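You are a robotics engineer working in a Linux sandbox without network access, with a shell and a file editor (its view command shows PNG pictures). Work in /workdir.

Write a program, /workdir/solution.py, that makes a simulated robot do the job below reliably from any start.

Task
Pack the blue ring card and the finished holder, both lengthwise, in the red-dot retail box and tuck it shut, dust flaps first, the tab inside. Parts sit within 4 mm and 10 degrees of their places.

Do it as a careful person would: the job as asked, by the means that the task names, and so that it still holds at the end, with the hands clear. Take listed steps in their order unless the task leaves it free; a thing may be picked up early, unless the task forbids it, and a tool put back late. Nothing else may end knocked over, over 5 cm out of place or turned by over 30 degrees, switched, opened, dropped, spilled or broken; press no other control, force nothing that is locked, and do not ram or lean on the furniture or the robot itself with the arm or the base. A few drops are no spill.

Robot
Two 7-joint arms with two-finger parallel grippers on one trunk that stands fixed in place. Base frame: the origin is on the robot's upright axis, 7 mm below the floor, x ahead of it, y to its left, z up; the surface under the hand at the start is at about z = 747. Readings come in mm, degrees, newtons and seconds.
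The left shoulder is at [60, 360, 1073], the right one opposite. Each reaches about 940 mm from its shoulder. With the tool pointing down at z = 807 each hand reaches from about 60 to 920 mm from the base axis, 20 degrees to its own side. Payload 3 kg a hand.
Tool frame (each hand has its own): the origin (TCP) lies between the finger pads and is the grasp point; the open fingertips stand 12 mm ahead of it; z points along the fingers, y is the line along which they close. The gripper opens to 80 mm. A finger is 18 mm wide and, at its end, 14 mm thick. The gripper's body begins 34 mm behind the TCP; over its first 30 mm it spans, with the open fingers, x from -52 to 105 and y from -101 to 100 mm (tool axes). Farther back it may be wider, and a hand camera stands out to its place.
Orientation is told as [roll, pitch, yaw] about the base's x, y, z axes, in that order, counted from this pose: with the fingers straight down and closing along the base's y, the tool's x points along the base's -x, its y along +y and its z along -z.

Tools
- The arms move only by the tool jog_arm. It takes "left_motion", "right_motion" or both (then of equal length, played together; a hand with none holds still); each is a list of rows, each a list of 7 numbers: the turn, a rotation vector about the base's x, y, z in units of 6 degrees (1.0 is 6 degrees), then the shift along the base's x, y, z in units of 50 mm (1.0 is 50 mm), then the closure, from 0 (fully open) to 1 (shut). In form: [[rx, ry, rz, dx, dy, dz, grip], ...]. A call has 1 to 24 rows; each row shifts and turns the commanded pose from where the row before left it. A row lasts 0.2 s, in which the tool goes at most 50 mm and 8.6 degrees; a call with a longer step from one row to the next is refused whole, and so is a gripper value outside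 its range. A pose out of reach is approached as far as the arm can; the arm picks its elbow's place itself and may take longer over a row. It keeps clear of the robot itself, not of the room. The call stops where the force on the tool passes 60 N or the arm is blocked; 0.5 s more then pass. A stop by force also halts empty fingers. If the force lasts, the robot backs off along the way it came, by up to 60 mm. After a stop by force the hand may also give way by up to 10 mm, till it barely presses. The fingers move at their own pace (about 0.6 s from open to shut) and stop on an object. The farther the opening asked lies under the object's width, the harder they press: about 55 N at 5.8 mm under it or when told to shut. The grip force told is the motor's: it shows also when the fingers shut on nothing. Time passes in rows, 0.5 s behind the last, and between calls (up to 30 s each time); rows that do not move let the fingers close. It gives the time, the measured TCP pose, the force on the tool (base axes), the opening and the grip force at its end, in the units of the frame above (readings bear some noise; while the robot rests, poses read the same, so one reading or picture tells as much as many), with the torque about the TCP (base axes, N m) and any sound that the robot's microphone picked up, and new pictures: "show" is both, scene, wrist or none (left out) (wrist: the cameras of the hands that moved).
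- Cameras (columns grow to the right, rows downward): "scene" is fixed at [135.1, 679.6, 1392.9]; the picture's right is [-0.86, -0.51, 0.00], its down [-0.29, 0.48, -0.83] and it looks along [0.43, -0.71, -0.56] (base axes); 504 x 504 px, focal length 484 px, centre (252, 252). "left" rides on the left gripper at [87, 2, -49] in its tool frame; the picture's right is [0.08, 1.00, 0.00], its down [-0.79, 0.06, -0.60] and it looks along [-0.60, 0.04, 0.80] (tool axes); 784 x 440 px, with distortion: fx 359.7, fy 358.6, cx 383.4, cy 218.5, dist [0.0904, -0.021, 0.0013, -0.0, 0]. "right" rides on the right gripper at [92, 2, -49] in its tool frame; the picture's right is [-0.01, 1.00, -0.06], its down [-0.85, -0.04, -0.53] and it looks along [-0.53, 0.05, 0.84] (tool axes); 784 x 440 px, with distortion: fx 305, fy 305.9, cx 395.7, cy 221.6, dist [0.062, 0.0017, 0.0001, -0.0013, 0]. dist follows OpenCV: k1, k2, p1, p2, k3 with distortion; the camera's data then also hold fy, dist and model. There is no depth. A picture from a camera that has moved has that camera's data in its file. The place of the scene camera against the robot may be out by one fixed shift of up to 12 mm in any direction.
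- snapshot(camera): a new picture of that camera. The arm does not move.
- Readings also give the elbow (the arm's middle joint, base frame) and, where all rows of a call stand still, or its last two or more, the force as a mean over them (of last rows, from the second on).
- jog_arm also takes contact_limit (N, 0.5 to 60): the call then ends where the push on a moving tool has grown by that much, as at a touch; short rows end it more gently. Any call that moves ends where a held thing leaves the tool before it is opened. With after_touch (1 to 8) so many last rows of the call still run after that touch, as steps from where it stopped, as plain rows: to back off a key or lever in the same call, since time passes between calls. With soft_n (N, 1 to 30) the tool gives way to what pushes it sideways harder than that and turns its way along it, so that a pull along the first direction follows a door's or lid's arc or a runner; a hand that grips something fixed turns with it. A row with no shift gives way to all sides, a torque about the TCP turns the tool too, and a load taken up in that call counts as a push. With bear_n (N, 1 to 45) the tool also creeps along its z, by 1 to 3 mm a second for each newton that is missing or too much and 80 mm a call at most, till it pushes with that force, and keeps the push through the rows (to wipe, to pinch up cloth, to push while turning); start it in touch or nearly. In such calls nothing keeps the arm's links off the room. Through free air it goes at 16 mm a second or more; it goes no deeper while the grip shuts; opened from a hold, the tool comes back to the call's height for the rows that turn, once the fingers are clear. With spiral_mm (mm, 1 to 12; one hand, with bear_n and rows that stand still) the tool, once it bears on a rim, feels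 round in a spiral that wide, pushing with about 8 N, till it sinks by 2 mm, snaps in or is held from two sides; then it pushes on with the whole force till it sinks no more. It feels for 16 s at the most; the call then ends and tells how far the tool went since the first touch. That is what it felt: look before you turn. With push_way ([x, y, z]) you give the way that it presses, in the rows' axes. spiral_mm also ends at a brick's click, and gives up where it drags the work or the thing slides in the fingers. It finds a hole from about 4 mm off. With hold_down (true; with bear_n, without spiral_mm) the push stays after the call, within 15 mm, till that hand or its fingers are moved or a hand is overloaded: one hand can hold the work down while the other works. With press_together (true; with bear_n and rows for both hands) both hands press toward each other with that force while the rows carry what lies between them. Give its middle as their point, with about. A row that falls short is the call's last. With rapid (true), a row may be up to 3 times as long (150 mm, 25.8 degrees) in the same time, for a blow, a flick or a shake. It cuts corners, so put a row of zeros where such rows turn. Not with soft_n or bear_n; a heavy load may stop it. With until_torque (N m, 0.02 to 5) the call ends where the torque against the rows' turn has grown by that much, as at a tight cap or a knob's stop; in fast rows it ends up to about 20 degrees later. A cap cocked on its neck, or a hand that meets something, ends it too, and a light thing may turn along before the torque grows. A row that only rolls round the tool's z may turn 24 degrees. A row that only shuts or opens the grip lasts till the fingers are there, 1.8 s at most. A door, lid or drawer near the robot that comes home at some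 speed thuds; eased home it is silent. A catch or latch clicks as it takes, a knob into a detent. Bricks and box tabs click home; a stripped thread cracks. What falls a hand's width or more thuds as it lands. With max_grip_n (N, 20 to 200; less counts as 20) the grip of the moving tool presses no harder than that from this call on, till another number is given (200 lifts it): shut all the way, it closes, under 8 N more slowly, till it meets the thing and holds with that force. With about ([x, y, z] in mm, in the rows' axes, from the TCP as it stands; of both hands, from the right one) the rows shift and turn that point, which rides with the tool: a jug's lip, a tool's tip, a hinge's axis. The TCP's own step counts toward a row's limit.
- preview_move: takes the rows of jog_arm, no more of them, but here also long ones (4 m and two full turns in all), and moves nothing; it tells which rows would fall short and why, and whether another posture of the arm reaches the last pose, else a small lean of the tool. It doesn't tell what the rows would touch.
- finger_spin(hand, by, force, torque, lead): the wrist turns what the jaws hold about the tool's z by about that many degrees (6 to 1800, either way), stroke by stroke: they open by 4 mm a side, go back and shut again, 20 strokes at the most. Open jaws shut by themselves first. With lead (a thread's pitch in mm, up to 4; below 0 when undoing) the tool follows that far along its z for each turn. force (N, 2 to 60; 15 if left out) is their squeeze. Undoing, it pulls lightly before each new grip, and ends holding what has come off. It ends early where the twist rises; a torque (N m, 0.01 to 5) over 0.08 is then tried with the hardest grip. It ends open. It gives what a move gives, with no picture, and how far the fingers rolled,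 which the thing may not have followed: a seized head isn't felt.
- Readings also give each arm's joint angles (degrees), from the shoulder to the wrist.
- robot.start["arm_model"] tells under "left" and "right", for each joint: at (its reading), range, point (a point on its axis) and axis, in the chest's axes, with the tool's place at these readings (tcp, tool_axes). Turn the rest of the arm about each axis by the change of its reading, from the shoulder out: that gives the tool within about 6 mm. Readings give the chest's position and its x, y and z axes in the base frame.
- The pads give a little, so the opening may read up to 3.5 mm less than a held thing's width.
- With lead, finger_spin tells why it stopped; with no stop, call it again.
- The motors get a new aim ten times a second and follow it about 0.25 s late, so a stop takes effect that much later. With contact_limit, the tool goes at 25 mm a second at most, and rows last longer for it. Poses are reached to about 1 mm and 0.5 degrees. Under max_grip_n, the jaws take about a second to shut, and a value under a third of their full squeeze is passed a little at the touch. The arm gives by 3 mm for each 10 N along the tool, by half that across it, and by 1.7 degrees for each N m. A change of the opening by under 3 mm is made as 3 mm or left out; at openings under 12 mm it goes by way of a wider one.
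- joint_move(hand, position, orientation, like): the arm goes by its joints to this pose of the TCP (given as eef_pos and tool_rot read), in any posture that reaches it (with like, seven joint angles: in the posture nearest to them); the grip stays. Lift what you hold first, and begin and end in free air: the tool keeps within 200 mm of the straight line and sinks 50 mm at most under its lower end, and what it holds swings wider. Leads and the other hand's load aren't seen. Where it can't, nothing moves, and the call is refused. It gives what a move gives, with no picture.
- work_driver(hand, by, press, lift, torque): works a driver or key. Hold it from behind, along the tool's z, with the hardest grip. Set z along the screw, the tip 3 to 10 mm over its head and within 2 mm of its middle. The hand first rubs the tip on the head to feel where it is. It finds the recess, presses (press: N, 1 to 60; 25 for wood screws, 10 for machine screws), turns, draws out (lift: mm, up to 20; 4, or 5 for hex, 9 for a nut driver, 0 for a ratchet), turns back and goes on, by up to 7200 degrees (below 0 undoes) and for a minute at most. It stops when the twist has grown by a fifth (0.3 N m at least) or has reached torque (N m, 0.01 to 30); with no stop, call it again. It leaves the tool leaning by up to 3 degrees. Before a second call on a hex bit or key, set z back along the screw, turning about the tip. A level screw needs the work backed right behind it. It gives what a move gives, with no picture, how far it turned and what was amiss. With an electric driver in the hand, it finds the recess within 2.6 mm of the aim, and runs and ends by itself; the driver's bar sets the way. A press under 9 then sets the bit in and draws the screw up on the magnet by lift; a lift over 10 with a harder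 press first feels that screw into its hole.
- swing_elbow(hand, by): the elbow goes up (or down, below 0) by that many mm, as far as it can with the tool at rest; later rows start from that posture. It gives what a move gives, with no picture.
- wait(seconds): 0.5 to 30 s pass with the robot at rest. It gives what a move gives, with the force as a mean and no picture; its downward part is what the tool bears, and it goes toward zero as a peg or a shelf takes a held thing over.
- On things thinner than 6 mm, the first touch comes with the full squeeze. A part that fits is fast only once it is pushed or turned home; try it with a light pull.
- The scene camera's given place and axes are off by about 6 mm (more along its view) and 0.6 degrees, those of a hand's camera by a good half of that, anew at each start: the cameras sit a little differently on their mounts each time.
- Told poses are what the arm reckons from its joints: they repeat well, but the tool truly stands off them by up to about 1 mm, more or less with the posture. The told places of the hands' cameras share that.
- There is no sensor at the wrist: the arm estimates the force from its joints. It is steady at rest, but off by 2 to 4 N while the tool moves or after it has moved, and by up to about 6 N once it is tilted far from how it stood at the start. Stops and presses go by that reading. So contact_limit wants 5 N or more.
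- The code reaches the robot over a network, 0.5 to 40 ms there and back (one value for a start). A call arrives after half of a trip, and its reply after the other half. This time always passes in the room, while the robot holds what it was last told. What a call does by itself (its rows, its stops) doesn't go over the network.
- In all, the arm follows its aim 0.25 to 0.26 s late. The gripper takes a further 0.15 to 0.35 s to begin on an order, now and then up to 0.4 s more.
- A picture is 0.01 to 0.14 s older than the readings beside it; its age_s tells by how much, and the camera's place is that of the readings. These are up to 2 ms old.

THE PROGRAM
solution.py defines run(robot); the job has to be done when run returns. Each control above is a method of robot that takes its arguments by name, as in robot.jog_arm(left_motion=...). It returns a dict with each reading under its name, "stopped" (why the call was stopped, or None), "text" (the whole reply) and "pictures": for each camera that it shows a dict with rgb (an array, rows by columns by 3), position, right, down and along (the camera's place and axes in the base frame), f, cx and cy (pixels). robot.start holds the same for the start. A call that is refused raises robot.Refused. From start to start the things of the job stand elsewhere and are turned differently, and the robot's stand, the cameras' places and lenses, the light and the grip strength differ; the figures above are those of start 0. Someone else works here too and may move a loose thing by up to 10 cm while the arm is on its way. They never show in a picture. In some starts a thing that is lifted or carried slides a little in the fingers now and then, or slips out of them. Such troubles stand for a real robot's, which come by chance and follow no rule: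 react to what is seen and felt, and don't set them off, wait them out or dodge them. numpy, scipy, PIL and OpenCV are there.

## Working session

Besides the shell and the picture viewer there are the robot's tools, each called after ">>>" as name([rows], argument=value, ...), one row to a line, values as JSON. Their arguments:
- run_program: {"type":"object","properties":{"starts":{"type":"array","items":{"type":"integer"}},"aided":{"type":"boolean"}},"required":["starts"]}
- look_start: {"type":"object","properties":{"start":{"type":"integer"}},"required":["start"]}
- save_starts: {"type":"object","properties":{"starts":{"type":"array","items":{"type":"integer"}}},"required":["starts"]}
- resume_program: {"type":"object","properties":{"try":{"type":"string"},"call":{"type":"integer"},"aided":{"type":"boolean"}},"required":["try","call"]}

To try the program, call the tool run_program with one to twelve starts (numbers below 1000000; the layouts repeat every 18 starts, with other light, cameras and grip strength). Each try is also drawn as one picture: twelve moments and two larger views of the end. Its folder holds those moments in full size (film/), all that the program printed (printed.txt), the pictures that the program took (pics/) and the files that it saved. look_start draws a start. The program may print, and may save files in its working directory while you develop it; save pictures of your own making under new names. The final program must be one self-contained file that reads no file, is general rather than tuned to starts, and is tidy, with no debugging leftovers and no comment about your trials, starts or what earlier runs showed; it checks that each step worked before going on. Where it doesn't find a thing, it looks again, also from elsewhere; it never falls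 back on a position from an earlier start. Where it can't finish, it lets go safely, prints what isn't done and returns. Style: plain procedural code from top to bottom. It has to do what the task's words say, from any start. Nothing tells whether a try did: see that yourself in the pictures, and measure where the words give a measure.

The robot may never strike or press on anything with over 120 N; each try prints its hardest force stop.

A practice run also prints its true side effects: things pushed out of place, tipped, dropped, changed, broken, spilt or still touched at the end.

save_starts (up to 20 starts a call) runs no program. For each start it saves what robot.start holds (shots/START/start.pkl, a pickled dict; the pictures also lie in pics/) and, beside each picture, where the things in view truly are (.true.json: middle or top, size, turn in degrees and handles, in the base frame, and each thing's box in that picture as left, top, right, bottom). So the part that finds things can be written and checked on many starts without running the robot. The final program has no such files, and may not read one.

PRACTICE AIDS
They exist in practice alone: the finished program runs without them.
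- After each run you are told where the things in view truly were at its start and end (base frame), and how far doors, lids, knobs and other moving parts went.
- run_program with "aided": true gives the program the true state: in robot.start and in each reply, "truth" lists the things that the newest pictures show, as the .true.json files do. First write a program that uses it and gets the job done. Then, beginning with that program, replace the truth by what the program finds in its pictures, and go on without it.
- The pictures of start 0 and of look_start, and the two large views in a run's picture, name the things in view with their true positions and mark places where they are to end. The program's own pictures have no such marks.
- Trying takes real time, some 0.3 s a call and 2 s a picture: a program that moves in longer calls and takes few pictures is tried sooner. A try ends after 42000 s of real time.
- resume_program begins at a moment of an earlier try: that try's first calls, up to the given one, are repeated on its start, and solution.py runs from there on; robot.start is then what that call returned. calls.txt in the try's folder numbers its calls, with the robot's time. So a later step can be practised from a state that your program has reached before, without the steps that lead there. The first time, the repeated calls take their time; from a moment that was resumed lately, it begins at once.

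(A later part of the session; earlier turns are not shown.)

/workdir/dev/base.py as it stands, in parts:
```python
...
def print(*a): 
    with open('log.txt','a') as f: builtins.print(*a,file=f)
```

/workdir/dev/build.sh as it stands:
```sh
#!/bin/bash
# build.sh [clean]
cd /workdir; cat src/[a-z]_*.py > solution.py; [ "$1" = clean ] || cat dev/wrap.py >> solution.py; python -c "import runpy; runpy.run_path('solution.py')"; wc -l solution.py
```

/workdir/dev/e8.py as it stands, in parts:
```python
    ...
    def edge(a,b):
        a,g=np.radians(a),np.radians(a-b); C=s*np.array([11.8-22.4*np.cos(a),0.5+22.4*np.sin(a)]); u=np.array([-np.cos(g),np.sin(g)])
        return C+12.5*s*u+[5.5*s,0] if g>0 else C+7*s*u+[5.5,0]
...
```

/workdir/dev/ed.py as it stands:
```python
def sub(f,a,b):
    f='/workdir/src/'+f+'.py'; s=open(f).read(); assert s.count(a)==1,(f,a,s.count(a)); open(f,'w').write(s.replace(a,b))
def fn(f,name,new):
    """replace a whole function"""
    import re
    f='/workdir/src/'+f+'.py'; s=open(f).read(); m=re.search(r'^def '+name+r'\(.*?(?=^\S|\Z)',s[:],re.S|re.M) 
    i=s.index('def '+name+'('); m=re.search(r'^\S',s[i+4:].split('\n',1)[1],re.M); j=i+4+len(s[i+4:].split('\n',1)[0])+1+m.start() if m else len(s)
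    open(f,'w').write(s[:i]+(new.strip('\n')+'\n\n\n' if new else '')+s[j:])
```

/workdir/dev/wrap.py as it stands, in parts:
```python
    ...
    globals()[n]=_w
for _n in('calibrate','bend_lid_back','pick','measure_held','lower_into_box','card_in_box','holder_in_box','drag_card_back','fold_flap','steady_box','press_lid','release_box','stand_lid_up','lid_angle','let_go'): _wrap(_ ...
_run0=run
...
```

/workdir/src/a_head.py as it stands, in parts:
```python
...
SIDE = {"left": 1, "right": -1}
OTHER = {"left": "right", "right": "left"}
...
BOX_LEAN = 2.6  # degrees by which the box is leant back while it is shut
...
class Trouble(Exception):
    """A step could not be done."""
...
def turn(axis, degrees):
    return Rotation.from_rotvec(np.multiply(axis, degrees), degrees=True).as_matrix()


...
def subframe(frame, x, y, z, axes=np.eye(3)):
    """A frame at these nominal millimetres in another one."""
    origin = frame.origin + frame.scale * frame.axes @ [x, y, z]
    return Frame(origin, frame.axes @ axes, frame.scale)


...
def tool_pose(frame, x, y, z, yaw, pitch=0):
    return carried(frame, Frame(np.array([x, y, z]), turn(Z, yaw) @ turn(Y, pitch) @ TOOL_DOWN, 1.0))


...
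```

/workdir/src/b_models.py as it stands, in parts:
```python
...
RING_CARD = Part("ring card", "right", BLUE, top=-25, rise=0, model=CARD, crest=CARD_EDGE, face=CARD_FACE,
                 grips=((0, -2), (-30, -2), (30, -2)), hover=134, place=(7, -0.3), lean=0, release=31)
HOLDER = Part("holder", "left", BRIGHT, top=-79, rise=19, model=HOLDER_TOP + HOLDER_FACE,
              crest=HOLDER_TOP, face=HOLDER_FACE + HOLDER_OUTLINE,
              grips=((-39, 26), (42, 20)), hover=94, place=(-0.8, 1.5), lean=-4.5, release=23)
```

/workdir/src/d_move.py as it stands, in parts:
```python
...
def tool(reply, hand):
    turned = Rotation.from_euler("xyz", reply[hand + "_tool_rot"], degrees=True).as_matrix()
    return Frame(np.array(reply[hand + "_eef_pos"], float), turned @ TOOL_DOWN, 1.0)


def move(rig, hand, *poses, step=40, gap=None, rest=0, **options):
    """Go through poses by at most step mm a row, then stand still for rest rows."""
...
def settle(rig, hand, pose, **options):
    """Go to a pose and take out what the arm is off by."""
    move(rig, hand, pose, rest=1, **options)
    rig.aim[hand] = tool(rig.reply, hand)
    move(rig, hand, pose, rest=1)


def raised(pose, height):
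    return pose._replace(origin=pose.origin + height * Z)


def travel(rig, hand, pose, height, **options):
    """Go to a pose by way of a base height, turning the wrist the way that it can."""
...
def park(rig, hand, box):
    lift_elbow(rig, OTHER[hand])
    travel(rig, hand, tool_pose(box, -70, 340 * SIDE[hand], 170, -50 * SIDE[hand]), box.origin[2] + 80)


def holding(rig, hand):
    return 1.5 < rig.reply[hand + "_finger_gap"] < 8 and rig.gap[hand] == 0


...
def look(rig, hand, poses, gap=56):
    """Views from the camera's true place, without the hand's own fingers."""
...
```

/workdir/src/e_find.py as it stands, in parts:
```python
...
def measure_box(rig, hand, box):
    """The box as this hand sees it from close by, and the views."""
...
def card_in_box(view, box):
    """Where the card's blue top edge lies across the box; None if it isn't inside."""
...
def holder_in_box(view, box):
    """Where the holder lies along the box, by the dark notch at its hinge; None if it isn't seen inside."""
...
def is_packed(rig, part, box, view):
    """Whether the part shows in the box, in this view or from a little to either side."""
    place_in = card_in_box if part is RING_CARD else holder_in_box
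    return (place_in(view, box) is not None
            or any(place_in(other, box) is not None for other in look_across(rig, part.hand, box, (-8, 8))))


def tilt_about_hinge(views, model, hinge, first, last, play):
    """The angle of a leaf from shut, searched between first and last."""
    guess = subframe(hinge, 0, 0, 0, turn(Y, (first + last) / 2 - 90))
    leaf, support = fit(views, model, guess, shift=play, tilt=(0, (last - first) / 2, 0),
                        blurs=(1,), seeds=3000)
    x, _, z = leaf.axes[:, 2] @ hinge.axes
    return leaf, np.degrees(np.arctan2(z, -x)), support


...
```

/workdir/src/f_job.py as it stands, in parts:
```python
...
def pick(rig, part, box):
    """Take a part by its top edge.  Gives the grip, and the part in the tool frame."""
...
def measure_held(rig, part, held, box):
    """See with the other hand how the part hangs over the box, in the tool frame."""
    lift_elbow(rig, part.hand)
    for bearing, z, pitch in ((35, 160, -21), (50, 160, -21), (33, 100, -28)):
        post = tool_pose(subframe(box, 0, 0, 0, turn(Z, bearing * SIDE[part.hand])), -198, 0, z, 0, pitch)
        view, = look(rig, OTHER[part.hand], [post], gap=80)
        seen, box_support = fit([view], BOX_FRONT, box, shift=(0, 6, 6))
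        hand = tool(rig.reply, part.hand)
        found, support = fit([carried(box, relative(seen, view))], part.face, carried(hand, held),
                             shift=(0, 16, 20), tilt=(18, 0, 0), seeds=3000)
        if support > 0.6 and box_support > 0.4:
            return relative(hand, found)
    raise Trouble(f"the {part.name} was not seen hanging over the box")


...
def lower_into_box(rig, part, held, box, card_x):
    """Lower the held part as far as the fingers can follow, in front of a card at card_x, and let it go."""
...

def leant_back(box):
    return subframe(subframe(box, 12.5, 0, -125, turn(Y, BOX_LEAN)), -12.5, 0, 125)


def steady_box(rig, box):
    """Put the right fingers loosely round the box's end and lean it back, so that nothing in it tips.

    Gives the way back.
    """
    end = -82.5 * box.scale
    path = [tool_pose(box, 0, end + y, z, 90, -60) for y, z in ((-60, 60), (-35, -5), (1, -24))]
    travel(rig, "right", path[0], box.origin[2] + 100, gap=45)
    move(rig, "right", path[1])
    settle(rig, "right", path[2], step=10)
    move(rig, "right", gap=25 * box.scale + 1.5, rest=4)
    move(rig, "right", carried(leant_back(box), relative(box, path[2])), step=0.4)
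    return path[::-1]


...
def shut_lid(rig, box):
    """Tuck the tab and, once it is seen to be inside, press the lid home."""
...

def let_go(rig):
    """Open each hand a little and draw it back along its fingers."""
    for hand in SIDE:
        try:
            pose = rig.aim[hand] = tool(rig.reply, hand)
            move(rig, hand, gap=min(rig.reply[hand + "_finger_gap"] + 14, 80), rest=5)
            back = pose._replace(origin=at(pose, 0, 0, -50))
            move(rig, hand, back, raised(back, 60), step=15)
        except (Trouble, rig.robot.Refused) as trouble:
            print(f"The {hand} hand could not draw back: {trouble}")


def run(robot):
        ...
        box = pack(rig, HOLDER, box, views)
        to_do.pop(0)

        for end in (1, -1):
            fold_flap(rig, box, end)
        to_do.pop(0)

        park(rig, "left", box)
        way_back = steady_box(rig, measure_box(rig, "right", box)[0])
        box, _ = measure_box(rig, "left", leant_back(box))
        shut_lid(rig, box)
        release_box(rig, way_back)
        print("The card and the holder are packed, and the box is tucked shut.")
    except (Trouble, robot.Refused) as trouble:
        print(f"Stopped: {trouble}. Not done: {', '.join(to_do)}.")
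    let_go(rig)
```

```bash
cd /workdir && cp -r src dev/src_035 && cat > /tmp/e1.py <<'EOF'
exec(open('/workdir/dev/ed.py').read())
sub('f_job','''        view, = look(rig, OTHER[part.hand], [post], gap=80)
''','''        view, = look(rig, OTHER[part.hand], [post], gap=80)
        park(rig, OTHER[part.hand], box)
''')
fn('f_job','pack','''
def set_down(rig, hand):
    """Lower what the hand holds until it touches, and open the fingers a little."""
    if holding(rig, hand):
        with suppress(Trouble):
            move(rig, hand, raised(rig.aim[hand], -200), step=5, contact_limit=8)
    move(rig, hand, gap=min(rig.reply[hand + "_finger_gap"] + 12, 80), rest=5)


def pack(rig, part, box, views):
    """Put a part into the box, which its hand has just measured in these views."""
    for _ in range(3):
        card_x = None if part is RING_CARD else card_in_box(views[1], box)
        grip, held = pick(rig, part, box)
        try:
            lower_into_box(rig, part, held, box, card_x)
            went_in = True
        except Trouble as trouble:
            print(f"Looking again: {trouble}.")
            went_in = False
            if holding(rig, part.hand):
                travel(rig, part.hand, raised(grip, 30), box.origin[2] + part.hover + 15, step=25)
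            set_down(rig, part.hand)
        box, views = measure_box(rig, part.hand, box)
        hidden_by_card = went_in and (card_in_box(views[1], box) or 0) < 0
        if hidden_by_card or is_packed(rig, part, box, views[1]):
            return box
    raise Trouble(f"the {part.name} is not in the box")
''')
fn('f_job','leant_back','''
def leant_back(box, degrees):
    """The box tipped about its rear bottom edge."""
    return subframe(subframe(box, 12.5, 0, -125, turn(Y, degrees)), -12.5, 0, 125)


def round_end(box, y=1, z=-24):
    """The right tool pose with a finger before and a finger behind the box's right end."""
    return tool_pose(box, 0, y - 82.5 * box.scale, z, 90, -60)
''')
fn('f_job','steady_box','''
def steady_box(rig, box):
    """Hold the box loosely and lean it back; a brisk tip first stands its contents against the rear wall."""
    travel(rig, "right", round_end(box, -60, 60), box.origin[2] + 100, gap=45)
    move(rig, "right", round_end(box, -35, -5))
    settle(rig, "right", round_end(box), step=10)
    move(rig, "right", gap=25 * box.scale + 1.5, rest=4)
    move(rig, "right", round_end(leant_back(box, 2 * BOX_LEAN)))
    move(rig, "right", round_end(leant_back(box, BOX_LEAN - 0.2)), step=0.4)
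''')
fn('f_job','release_box','''
def release_box(rig, box):
    """Ease the box upright on the front finger alone, and take the hand away."""
    move(rig, "right", round_end(leant_back(box, BOX_LEAN + 1.2)), step=0.4)
    move(rig, "right", gap=25 * box.scale + 5, rest=3)
    move(rig, "right", round_end(box), step=0.2)
    move(rig, "right", gap=45, rest=5)
    move(rig, "right", round_end(box, -35, -5), round_end(box, -60, 60), step=15)
''')
fn('f_job','let_go','''
def let_go(rig):
    """Free each hand and draw it back along its fingers."""
    for hand in SIDE:
        try:
            rig.aim[hand] = tool(rig.reply, hand)
            set_down(rig, hand)
            back = subframe(rig.aim[hand], 0, 0, -50)
            move(rig, hand, back, raised(back, 60), step=15)
        except (Trouble, rig.robot.Refused) as trouble:
            print(f"The {hand} hand could not draw back: {trouble}")
''')
sub('f_job','''        way_back = steady_box(rig, measure_box(rig, "right", box)[0])
        box, _ = measure_box(rig, "left", leant_back(box))
        shut_lid(rig, box)
        release_box(rig, way_back)
        print("The card and the holder are packed, and the box is tucked shut.")
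''','''        upright, _ = measure_box(rig, "right", box)
        steady_box(rig, upright)
        box, views = measure_box(rig, "left", leant_back(box, BOX_LEAN))
        shut_lid(rig, box)
        release_box(rig, upright)
        print("The card and the holder are packed, and the box is tucked shut.")
        for name in misplaced(views[1], box):
            print(f"Not done: the {name} was not seen within 4 mm of its place.")
''')
sub('e_find','''def tilt_about_hinge(''','''def misplaced(view, box):
    """The names of the parts that this view doesn't show within 4 mm of their places."""
    seen = ((RING_CARD, card_in_box(view, box), RING_CARD.place[0] * box.scale), (HOLDER, holder_in_box(view, box), 0))
    return [part.name for part, found, place in seen if found is None or abs(found - place) > 4]


def tilt_about_hinge(''')
EOF
python /tmp/e1.py && dev/build.sh && cat src/b_models.py src/c_fit.py && cat dev/wrap.py | head -80; ls runs 2>/dev/null | tail -5; ls
```

```text
993 solution.py
# ------------------------------------------------------------- edge models
# A model is a list of short edges [start, end, normal, colour].  Each bounds a
# face with that outward normal, which lies to its left as seen from outside
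# and stands out from its surroundings by that colour.

def edges(points, normal, colour):
    model = []
        stops = np.linspace(a, b, 2 + int(np.linalg.norm(np.subtract(b, a)) / 20))
        model += [[p, q, normal, colour] for p, q in zip(stops, stops[1:])]
    return model


def strip(a, b, normal, width, colour):
    """The two long sides of a narrow face that runs from a to b."""
    side = np.cross(normal, np.subtract(b, a))
    side = side * width / 2 / np.linalg.norm(side)
    return edges([a - side, b - side], normal, colour) + edges([b + side, a + side], normal, colour)


def arc(x, y, z, radius, first, last, count):
    angles = np.radians(np.linspace(first, last, count + 1))
    return [np.array([x, y + radius * np.cos(a), z + radius * np.sin(a)]) for a in angles]


def mirrored(model, axis):
    flip = 1 - 2 * axis
    return [[b * flip, a * flip, normal * flip, colour] for a, b, normal, colour in model]


def top_face(x, y, z, colour):
    """A level rectangle of these half sizes."""
    return edges([(x, -y, z), (x, y, z), (-x, y, z), (-x, -y, z), (x, -y, z)], Z, colour)


def uprights(x, y, top, bottom, colour):
    """The four upright edges of a block of these half sizes."""
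    corner = (edges([(-x, y, top), (-x, y, bottom)], -X, colour)
              + edges([(-x, y, bottom), (-x, y, top)], Y, colour))
    side = corner + mirrored(corner, Y)
    return side + mirrored(side, X)


PALLET = top_face(156, 305.5, 0, GREEN)
RED_DOT = edges(arc(*DOT_PLACE, 6.5, 360, 0, 8), -X, RED)
BOX_FRONT = edges([(-11.05, -80, 0), (-11.05, 80, 0)], Z, BRIGHT) + RED_DOT + uprights(12.5, 82.5, -3, -80, ANY)
BOX = BOX_FRONT + edges([(-12.35, 80, 0), (-12.35, -80, 0)], Z, BRIGHT)

CARD_EDGE = top_face(2.5, 78, 0, BLUE)
CARD = CARD_EDGE + uprights(2.5, 78, -3, -75, BLUE)
CARD_FACE = (edges([(2.5, 78, -20), (2.5, 78, -100)], -X, BLUE)
             + edges([(-2.5, 78, -100), (-2.5, -78, -100), (-2.5, -78, -20)], -X, BLUE))

DISC_TOP = arc(0, -45, 0, 27.5, 45, 135, 4)
HOLDER_TOP = (strip((0.5, -19, 10.5), (0.5, 20, 10.5), Z, 4.7, BRIGHT)
              + strip((0.5, 29, 21.5), (0.5, 67, 21.5), Z, 4.7, BRIGHT)
              + [edge for a, b in zip(DISC_TOP, DISC_TOP[1:])
                 for edge in strip(a, b, np.cross(b - a, X) / np.linalg.norm(b - a), 5.7, BRIGHT)])
HOLDER_FACE = (edges(arc(-2.85, -45, 0, 25, 360, 0, 14), -X, DARK)
               + edges(arc(-2.85, -45, 0, 16, 0, 360, 10), -X, DARK)
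               + edges([(-2.85, 70, 16.5), (-2.85, 70, -16.5), (-2.85, 32.5, -16.5),
                        (-2.85, 32.5, 16.5), (-2.85, 70, 16.5)], -X, DARK))
HOLDER_OUTLINE = (strip((-1.85, -16, 0), (-1.85, 20, 0), -X, 20.4, ANY)
                  + strip((-1.85, 32, 0), (-1.85, 67, 0), -X, 42, ANY))

# Lid, tab and flap stand along z of a frame on their hinge.
TAB_TIP = edges([(-0.6, 66, 34.3), (-0.6, -50, 34.3)], Z, BRIGHT)
TAB_INSIDE = edges([(-0.6, -66, 34.3), (-0.6, 66, 34.3)], -X, BRIGHT)
LID = strip((0.4, -78, 11.2), (0.4, 78, 11.2), X, 22.8, BRIGHT)
FLAP = edges([(0.4, 10.5, 3), (0.4, 3, 18), (0.4, -6, 18), (0.4, -7, 3)], X, BRIGHT)

# top: height of the standing part's top edge against the rim; rise: that edge over its frame;
# grips: where it may be taken; hover: the hand's height while it hangs over the box;
# place: its x and y over the box;
# lean: how it is let go, so that it lands without sliding along the box;
# release: the lowest height at which the fingers stay off the lid.
RING_CARD = Part("ring card", "right", BLUE, top=-25, rise=0, model=CARD, crest=CARD_EDGE, face=CARD_FACE,
                 grips=((0, -2), (-30, -2), (30, -2)), hover=134, place=(7, -0.3), lean=0, release=31)
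HOLDER = Part("holder", "left", BRIGHT, top=-79, rise=19, model=HOLDER_TOP + HOLDER_FACE,
              crest=HOLDER_TOP, face=HOLDER_FACE + HOLDER_OUTLINE,
              grips=((-39, 26), (42, 20)), hover=94, place=(-0.8, 1.5), lean=-4.5, release=23)


# ------------------------------------------------------------------ vision

def project(view, points):
    local = (points - view.origin) @ view.axes
    depth = np.maximum(local[..., 2], 1.0)
    x, y = np.clip(local[..., 0] / depth, -2, 2), np.clip(local[..., 1] / depth, -2, 2)
    k1, k2, p1, p2, k3 = view.dist
    r2 = np.minimum(x * x + y * y, 2.5)
    gain = 1 + r2 * (k1 + r2 * (k2 + r2 * k3))
    u = x * gain + 2 * p1 * x * y + p2 * (r2 + 2 * x * x)
    v = y * gain + 2 * p2 * x * y + p1 * (r2 + 2 * y * y)
    return np.stack([u, v], -1) * np.diag(view.lens)[:2] + view.lens[:2, 2]


def sight_line(view, pixel):
    ray = view.axes @ [*cv2.undistortPoints(np.array(pixel, float), view.lens, view.dist).ravel(), 1]
    return ray / np.linalg.norm(ray)


def sample(image, pixels):
    """Image values at a 2-D array of pixels; NaN outside the picture."""
    return cv2.remap(image, pixels.astype(np.float32), None, cv2.INTER_LINEAR,
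                     borderMode=cv2.BORDER_CONSTANT, borderValue=(np.nan,) * 3)


def colours_at(view, frame, points):
    """The colours seen at a 2-D array of nominal points in a frame."""
    return sample(view.levels[1], project(view, frame.origin + frame.scale * np.array(points) @ frame.axes.T))


def make_view(picture):
    rgb = picture["rgb"].astype(np.float32)
    rgb /= rgb.mean()
    lens = np.array([[picture["f"], 0, picture["cx"]],
                     [0, picture.get("fy", picture["f"]), picture["cy"]], [0, 0, 1.0]])
    return View(np.array(picture["position"], float),
                np.column_stack([picture[key] for key in ("right", "down", "along")]),
                lens, np.array(picture.get("dist", np.zeros(5)), float), rgb,
                {blur: cv2.GaussianBlur(rgb, (0, 0), 0.8 * blur) for blur in (1, 2, 4)})


def blank_fingers(view, tool, gap):
    for side in (1, -1):
        corners = [at(tool, x, side * (gap / 2 + y), z) for x in (-11, 11)
                   for y, z in ((-2, 14), (17, 14), (-2, -9), (30, -30))]
        hull = cv2.convexHull(project(view, np.array(corners)).astype(np.int32))
        for image in view.levels.values():
            cv2.fillConvexPoly(image, hull, (np.nan,) * 3)


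def contrasts(view, model, origins, matrices, blur):
    """The contrast across each edge in each pose; NaN where it can't be seen."""
    start, end, normal, colour = np.transpose(model, (1, 0, 2))
    placed = np.stack([start, end])[:, None] @ matrices.transpose(0, 2, 1) + origins[:, None]
    sight = view.origin - placed[0]
    facing = ((normal @ matrices.transpose(0, 2, 1)) * sight).sum(-1) / np.linalg.norm(sight, axis=-1)
    a, b = project(view, placed)
    across = (b - a)[..., ::-1] * [1, -1]
    across *= blur / (np.linalg.norm(across, axis=-1, keepdims=True) + 1e-6)
    image = view.levels[blur]
    spots = [a + share * (b - a) for share in (0.1, 0.3, 0.5, 0.7, 0.9)]
    step = np.mean([sample(image, p + across) - sample(image, p - across) for p in spots], 0)
    contrast = np.where(colour.any(1), (step * colour).sum(-1), 0.5 * np.abs(step).mean(-1))
    return np.where(np.median(facing, 0) > 0.08, contrast, np.nan)


def support_of(views, model, frame):
    """1 where all the visible edges of a model are sharp, 0 where none is."""
    found = np.hstack([contrasts(view, np.array(model, float), frame.origin[None],
                                 frame.scale * frame.axes[None], 1) for view in views])
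    return np.nansum(np.tanh(found / 0.08)) / max(np.isfinite(found).sum(), len(model) / 4)


def fit(views, model, guess, shift=(0, 0, 0), tilt=(0, 0, 0), grow=0.0, blurs=(4, 2, 1), seeds=600):
    """Fit a model within these ranges (mm and degrees, in its own axes) of a guess.

    A cloud of poses is drawn again and again round its best members.
    Gives the best frame and its support.
    """
    model, ranges = np.array(model, float), np.array([*shift, *tilt, grow], float)
    rng = np.random.default_rng(0)

    def poses(cloud):
        change = np.clip(cloud, -1, 1) * ranges
        axes = guess.axes @ Rotation.from_rotvec(change[:, 3:6], degrees=True).as_matrix()
        return guess.origin + change[:, :3] @ guess.axes.T, axes, guess.scale * (1 + change[:, 6])

    def evidence(cloud, blur):
        origins, axes, scales = poses(cloud)
        return np.hstack([contrasts(v, model, origins, axes * scales[:, None, None], blur) for v in views])

    cloud = rng.uniform(-1, 1, (seeds, 7))
    for blur in blurs:
        for _ in range(16 if blur == blurs[-1] else 6):
            votes = np.arcsinh(evidence(cloud, blur) / 0.05)
            usual = np.nansum(votes, 0) / np.maximum(np.isfinite(votes).sum(0), 1)
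            scores = np.where(np.isfinite(votes), votes, usual).sum(1)
            best = cloud[np.argsort(-scores)[:30]]
            a, b, c = best[rng.integers(0, 30, (3, 120))]
            cloud = np.vstack([best, np.clip(a + 0.7 * (b - c), -1, 1)])
    frame = Frame(*(values[0] for values in poses(best[:1])))
    return frame, support_of(views, model, frame)


def red_rays(view):
    """Sight lines to the small red spots of a picture."""
    red, green, blue = np.moveaxis(view.levels[1], 2, 0)
    mask = (red > 1.5 * green) & (red > 1.25 * blue) & (red > 0.35)
    _, _, stats, centres = cv2.connectedComponentsWithStats(mask.astype(np.uint8))
    return [(view.origin, sight_line(view, centre))
            for area, centre in zip(stats[1:, cv2.CC_STAT_AREA], centres[1:]) if 5 < area < 1500]


def red_points(views):
    """Places where sight lines to red spots from two pictures meet."""
    points = []
    for (a, u), (b, v) in combinations([ray for view in views for ray in red_rays(view)], 2):
        reach = np.linalg.lstsq(np.column_stack([u, -v]), b - a, rcond=None)[0]
        p, q = a + reach[0] * u, b + reach[1] * v
        if 100 < reach.min() and reach.max() < 800 and np.linalg.norm(p - q) < 6:
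            points.append((p + q) / 2)
    places = []
    while points and len(places) < 5:
        near = np.linalg.norm(np.array(points) - np.array(points)[:, None], axis=2) < 15
        group = near[near.sum(1).argmax()]
        places.append(np.median(np.array(points)[group], 0))
        points = list(np.array(points)[~group])
    return places


def likely_lines(views, box, height, colour):
    """Frames on the best straight streaks of a colour at about one height round the box."""
    x, y = np.mgrid[-320:200:2.0, -440:440:2.0]
    level = np.stack([x, y, np.full_like(x, height)], -1)
    maps = np.array([[colours_at(view, box, level + z * Z) for view in views] for z in (-6, 0, 6)]) @ colour
    shared = np.nan_to_num(np.fmin.reduce(maps, 1)).max(0)
    shared = cv2.morphologyEx(shared, cv2.MORPH_TOPHAT, np.ones((21, 21)))
    shared[np.isfinite(maps[1]).sum(0) < 2] = 0
    corners = np.mgrid[-15:42:2j, -87:87:2j, height:30:2j].reshape(3, -1).T
    for view in views:
        eye = within(box, view.origin) / box.scale
        shadow = eye + (corners - eye) * (height - eye[2]) / (corners - eye)[:, 2:]
        cv2.fillConvexPoly(shared, cv2.convexHull(((shadow - level[0, 0])[:, 1::-1] / 2).astype(np.int32)), 0)
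    u, v = np.mgrid[-70:71:2.0, -70:71:2.0]
    headings, answers = np.arange(-90, 90, 4), []
    for angle in np.radians(headings):
        across = (u * np.cos(angle) + v * np.sin(angle)) / 5
        ridge = (1 - across ** 2) * np.exp(-across ** 2 / 2) * (np.hypot(u, v) < 70)
        answers.append(cv2.filter2D(shared, -1, ridge))
    strength, lines = np.max(answers, 0), []
    for _ in range(4):
        cell = np.unravel_index(strength.argmax(), x.shape)
        angle = headings[np.argmax([answer[cell] for answer in answers])]
        lines.append(subframe(box, *level[cell], turn(Z, angle)))
        strength[np.hypot(x - x[cell], y - y[cell]) < 50] = 0
    return lines




# ===================== practice wrapper: logging only =====================
import pickle, sys, time
np.set_printoptions(precision=1,suppress=True,linewidth=200)
_S=dict(T={},views=[],calls=0)
def _log(*a):
    with open('log.txt','a') as f: print(*a,file=f)
def _truth(r):
    t=r.get('truth')
    if isinstance(t,dict): t=t.get('things',t)
    if t: _S['T'].update({x['name']:x for x in t})
def _tbox():
    T=_S['T']; b=T['red-dot retail box']; l=T['red-dot retail box lid']; ax=l['axis']; s=T['packing pallet']['size'][0]/620
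    A=turn(Z,0.5*(np.degrees(np.arctan2(-ax[0],ax[1]))+b['yaw']+90))
    return Frame(0.5*(np.array(b['centre'])+[0,0,62.5*s]+np.array(l['pivot'])-s*A@[11.8,0,0.5]),A,s)
def _state():
    T=_S['T']
    try: f=_tbox()
    except KeyError: return ''
    b=T['red-dot retail box']; out=f"box t{b['tilt']}"
    for n in('ring card','finished holder'):
        if n in T:
            d=(np.array(T[n]['centre'])-b['centre'])@f.axes; t=T[n]
            out+=f" | {n.split()[1]} {d[0]:.1f},{d[1]:.1f},{d[2]:.0f} t{t['tilt']} y{(t['yaw']-b['yaw']+180)%360-180:.0f} h{t['foot_top_z'][1]-t['foot_top_z'][0]-(100 if 'card' in n else 56)*f.scale:.0f}"
    g=lambda n:T.get('red-dot retail box '+n,{}).get('now',-1)
    return out+f" | L{g('left dust flap'):.0f} R{g('right dust flap'):.0f} lid {g('lid'):.0f} tab {g('tuck tab'):.0f}"
def _stack(): 
    f=sys._getframe(2); n=[]
    while f and f.f_code.co_name!='_run0':
        if f.f_code.co_name[0] not in '_<' and f.f_code.co_name not in('look','photograph','run','look_across','move','travel','settle','run_path'): n.append(f.f_code.co_name)
        f=f.f_back
    return n or ["run"]
class _Robot:
    def __init__(s,r): s.r=r; s.start=r.start; s.Refused=r.Refused; _truth(r.start)
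    def jog_arm(s,**k):
        r=s.r.jog_arm(**k); _truth(r); _S['calls']+=1; h='left' if 'left_motion' in k else 'right'; _S['r']=r
        with open('trace.txt','a') as f: print(_S['calls'],r['t'],(_stack()+['run'])[0],h[0],np.array(r[h+'_eef_pos']),np.array(r[h+'_tool_rot']),r[h+'_finger_gap'],np.array(r[h+'_contact_force']),_state(),r.get('heard',''),r['stopped'] or '','#',*[np.round(r[g+k]).astype(int) for g in('left','right') for k in('_elbow','_joint angles')],file=f)
        if 'out of reach' in r['text']: _log('REACH',_S['calls'],_stack()[:2],[v for a,v in r.items() if 'reach' in a])
        if r['stopped']: _log('STOPPED',_S['calls'],r['stopped'])
        return {a:b for a,b in r.items() if a!='truth'}
    def swing_elbow(s,**k):
        r=s.r.swing_elbow(**k); _S['calls']+=1; _log('SWING',_S['calls'],_stack()[:2],_S['r'][k['hand']+'_elbow'],r[k['hand']+'_elbow']); _S['r']=r; return r
    def snapshot(s,camera):
        r=s.r.snapshot(camera=camera); _truth(r); _S['calls']+=1; c=dict(r['pictures'][camera]); rgb=c.pop('rgb')
        _stack()[0]!='calibrate' and _S['views'].append(dict(tag=_stack()[0],call=_S['calls'],hand=camera,cam=c,rgb=rgb,truth=dict(_S['T']),**{k:v for k,v in _S['r'].items() if k.endswith(('eef_pos','tool_rot','finger_gap'))}))
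        return r
_fit=fit
def fit(views,model,guess,*a,**k):
    t=time.process_time(); f,q=_fit(views,model,guess,*a,**k); n=_stack(); e=''
    name=[a for a,b in globals().items() if b is model and a.isupper()]
    try:
        b=_tbox(); r=relative(b,f)
        if n[0]!='mount_by_fingers': e=f"{r.origin} {Rotation.from_matrix(r.axes).as_euler('xyz',degrees=True)} s{100*(f.scale/b.scale-1):.1f}"
    except KeyError: pass
    _log(' ',_S['calls'],'<'.join(n[:2]),*name,f'{q:.2f}',e or f"{f.origin} {Rotation.from_matrix(f.axes).as_euler('xyz',degrees=True)} {f.scale:.3f}",f'{time.process_time()-t:.1f}s')
    return f,q
def _wrap(n):
    g=globals()[n]
    def _w(*a,**k):
        if isinstance(a[0],SimpleNamespace): _S['rig']=a[0]
        r=g(*a,**k); _log(_S['calls'],n,r if isinstance(r,(bool,np.bool_)) else np.round(r,1) if isinstance(r,(float,np.ndarray)) else '-' if r is None else '',_state()); return r
    globals()[n]=_w
for _n in('calibrate','bend_lid_back','pick','measure_held','lower_into_box','card_in_box','holder_in_box','drag_card_back','fold_flap','steady_box','press_lid','release_box','stand_lid_up','lid_angle','let_go'): _wrap(_n)
_run0=run
def _vary(robot): pass
def run(robot):
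    _vary(robot)
    try: _run0(_Robot(robot))
    finally:
        for v in _S['views']: v['mount']=tuple(_S['rig'].mount.get(v['hand']) or HERE) if 'rig' in _S else tuple(HERE)
        pickle.dump(_S['views'],open('views.pkl','wb'))
041_start44
042_start33
043_start39
044_start33
045_start39
dev
pics
runs
shots
solution.py
src
start0
```

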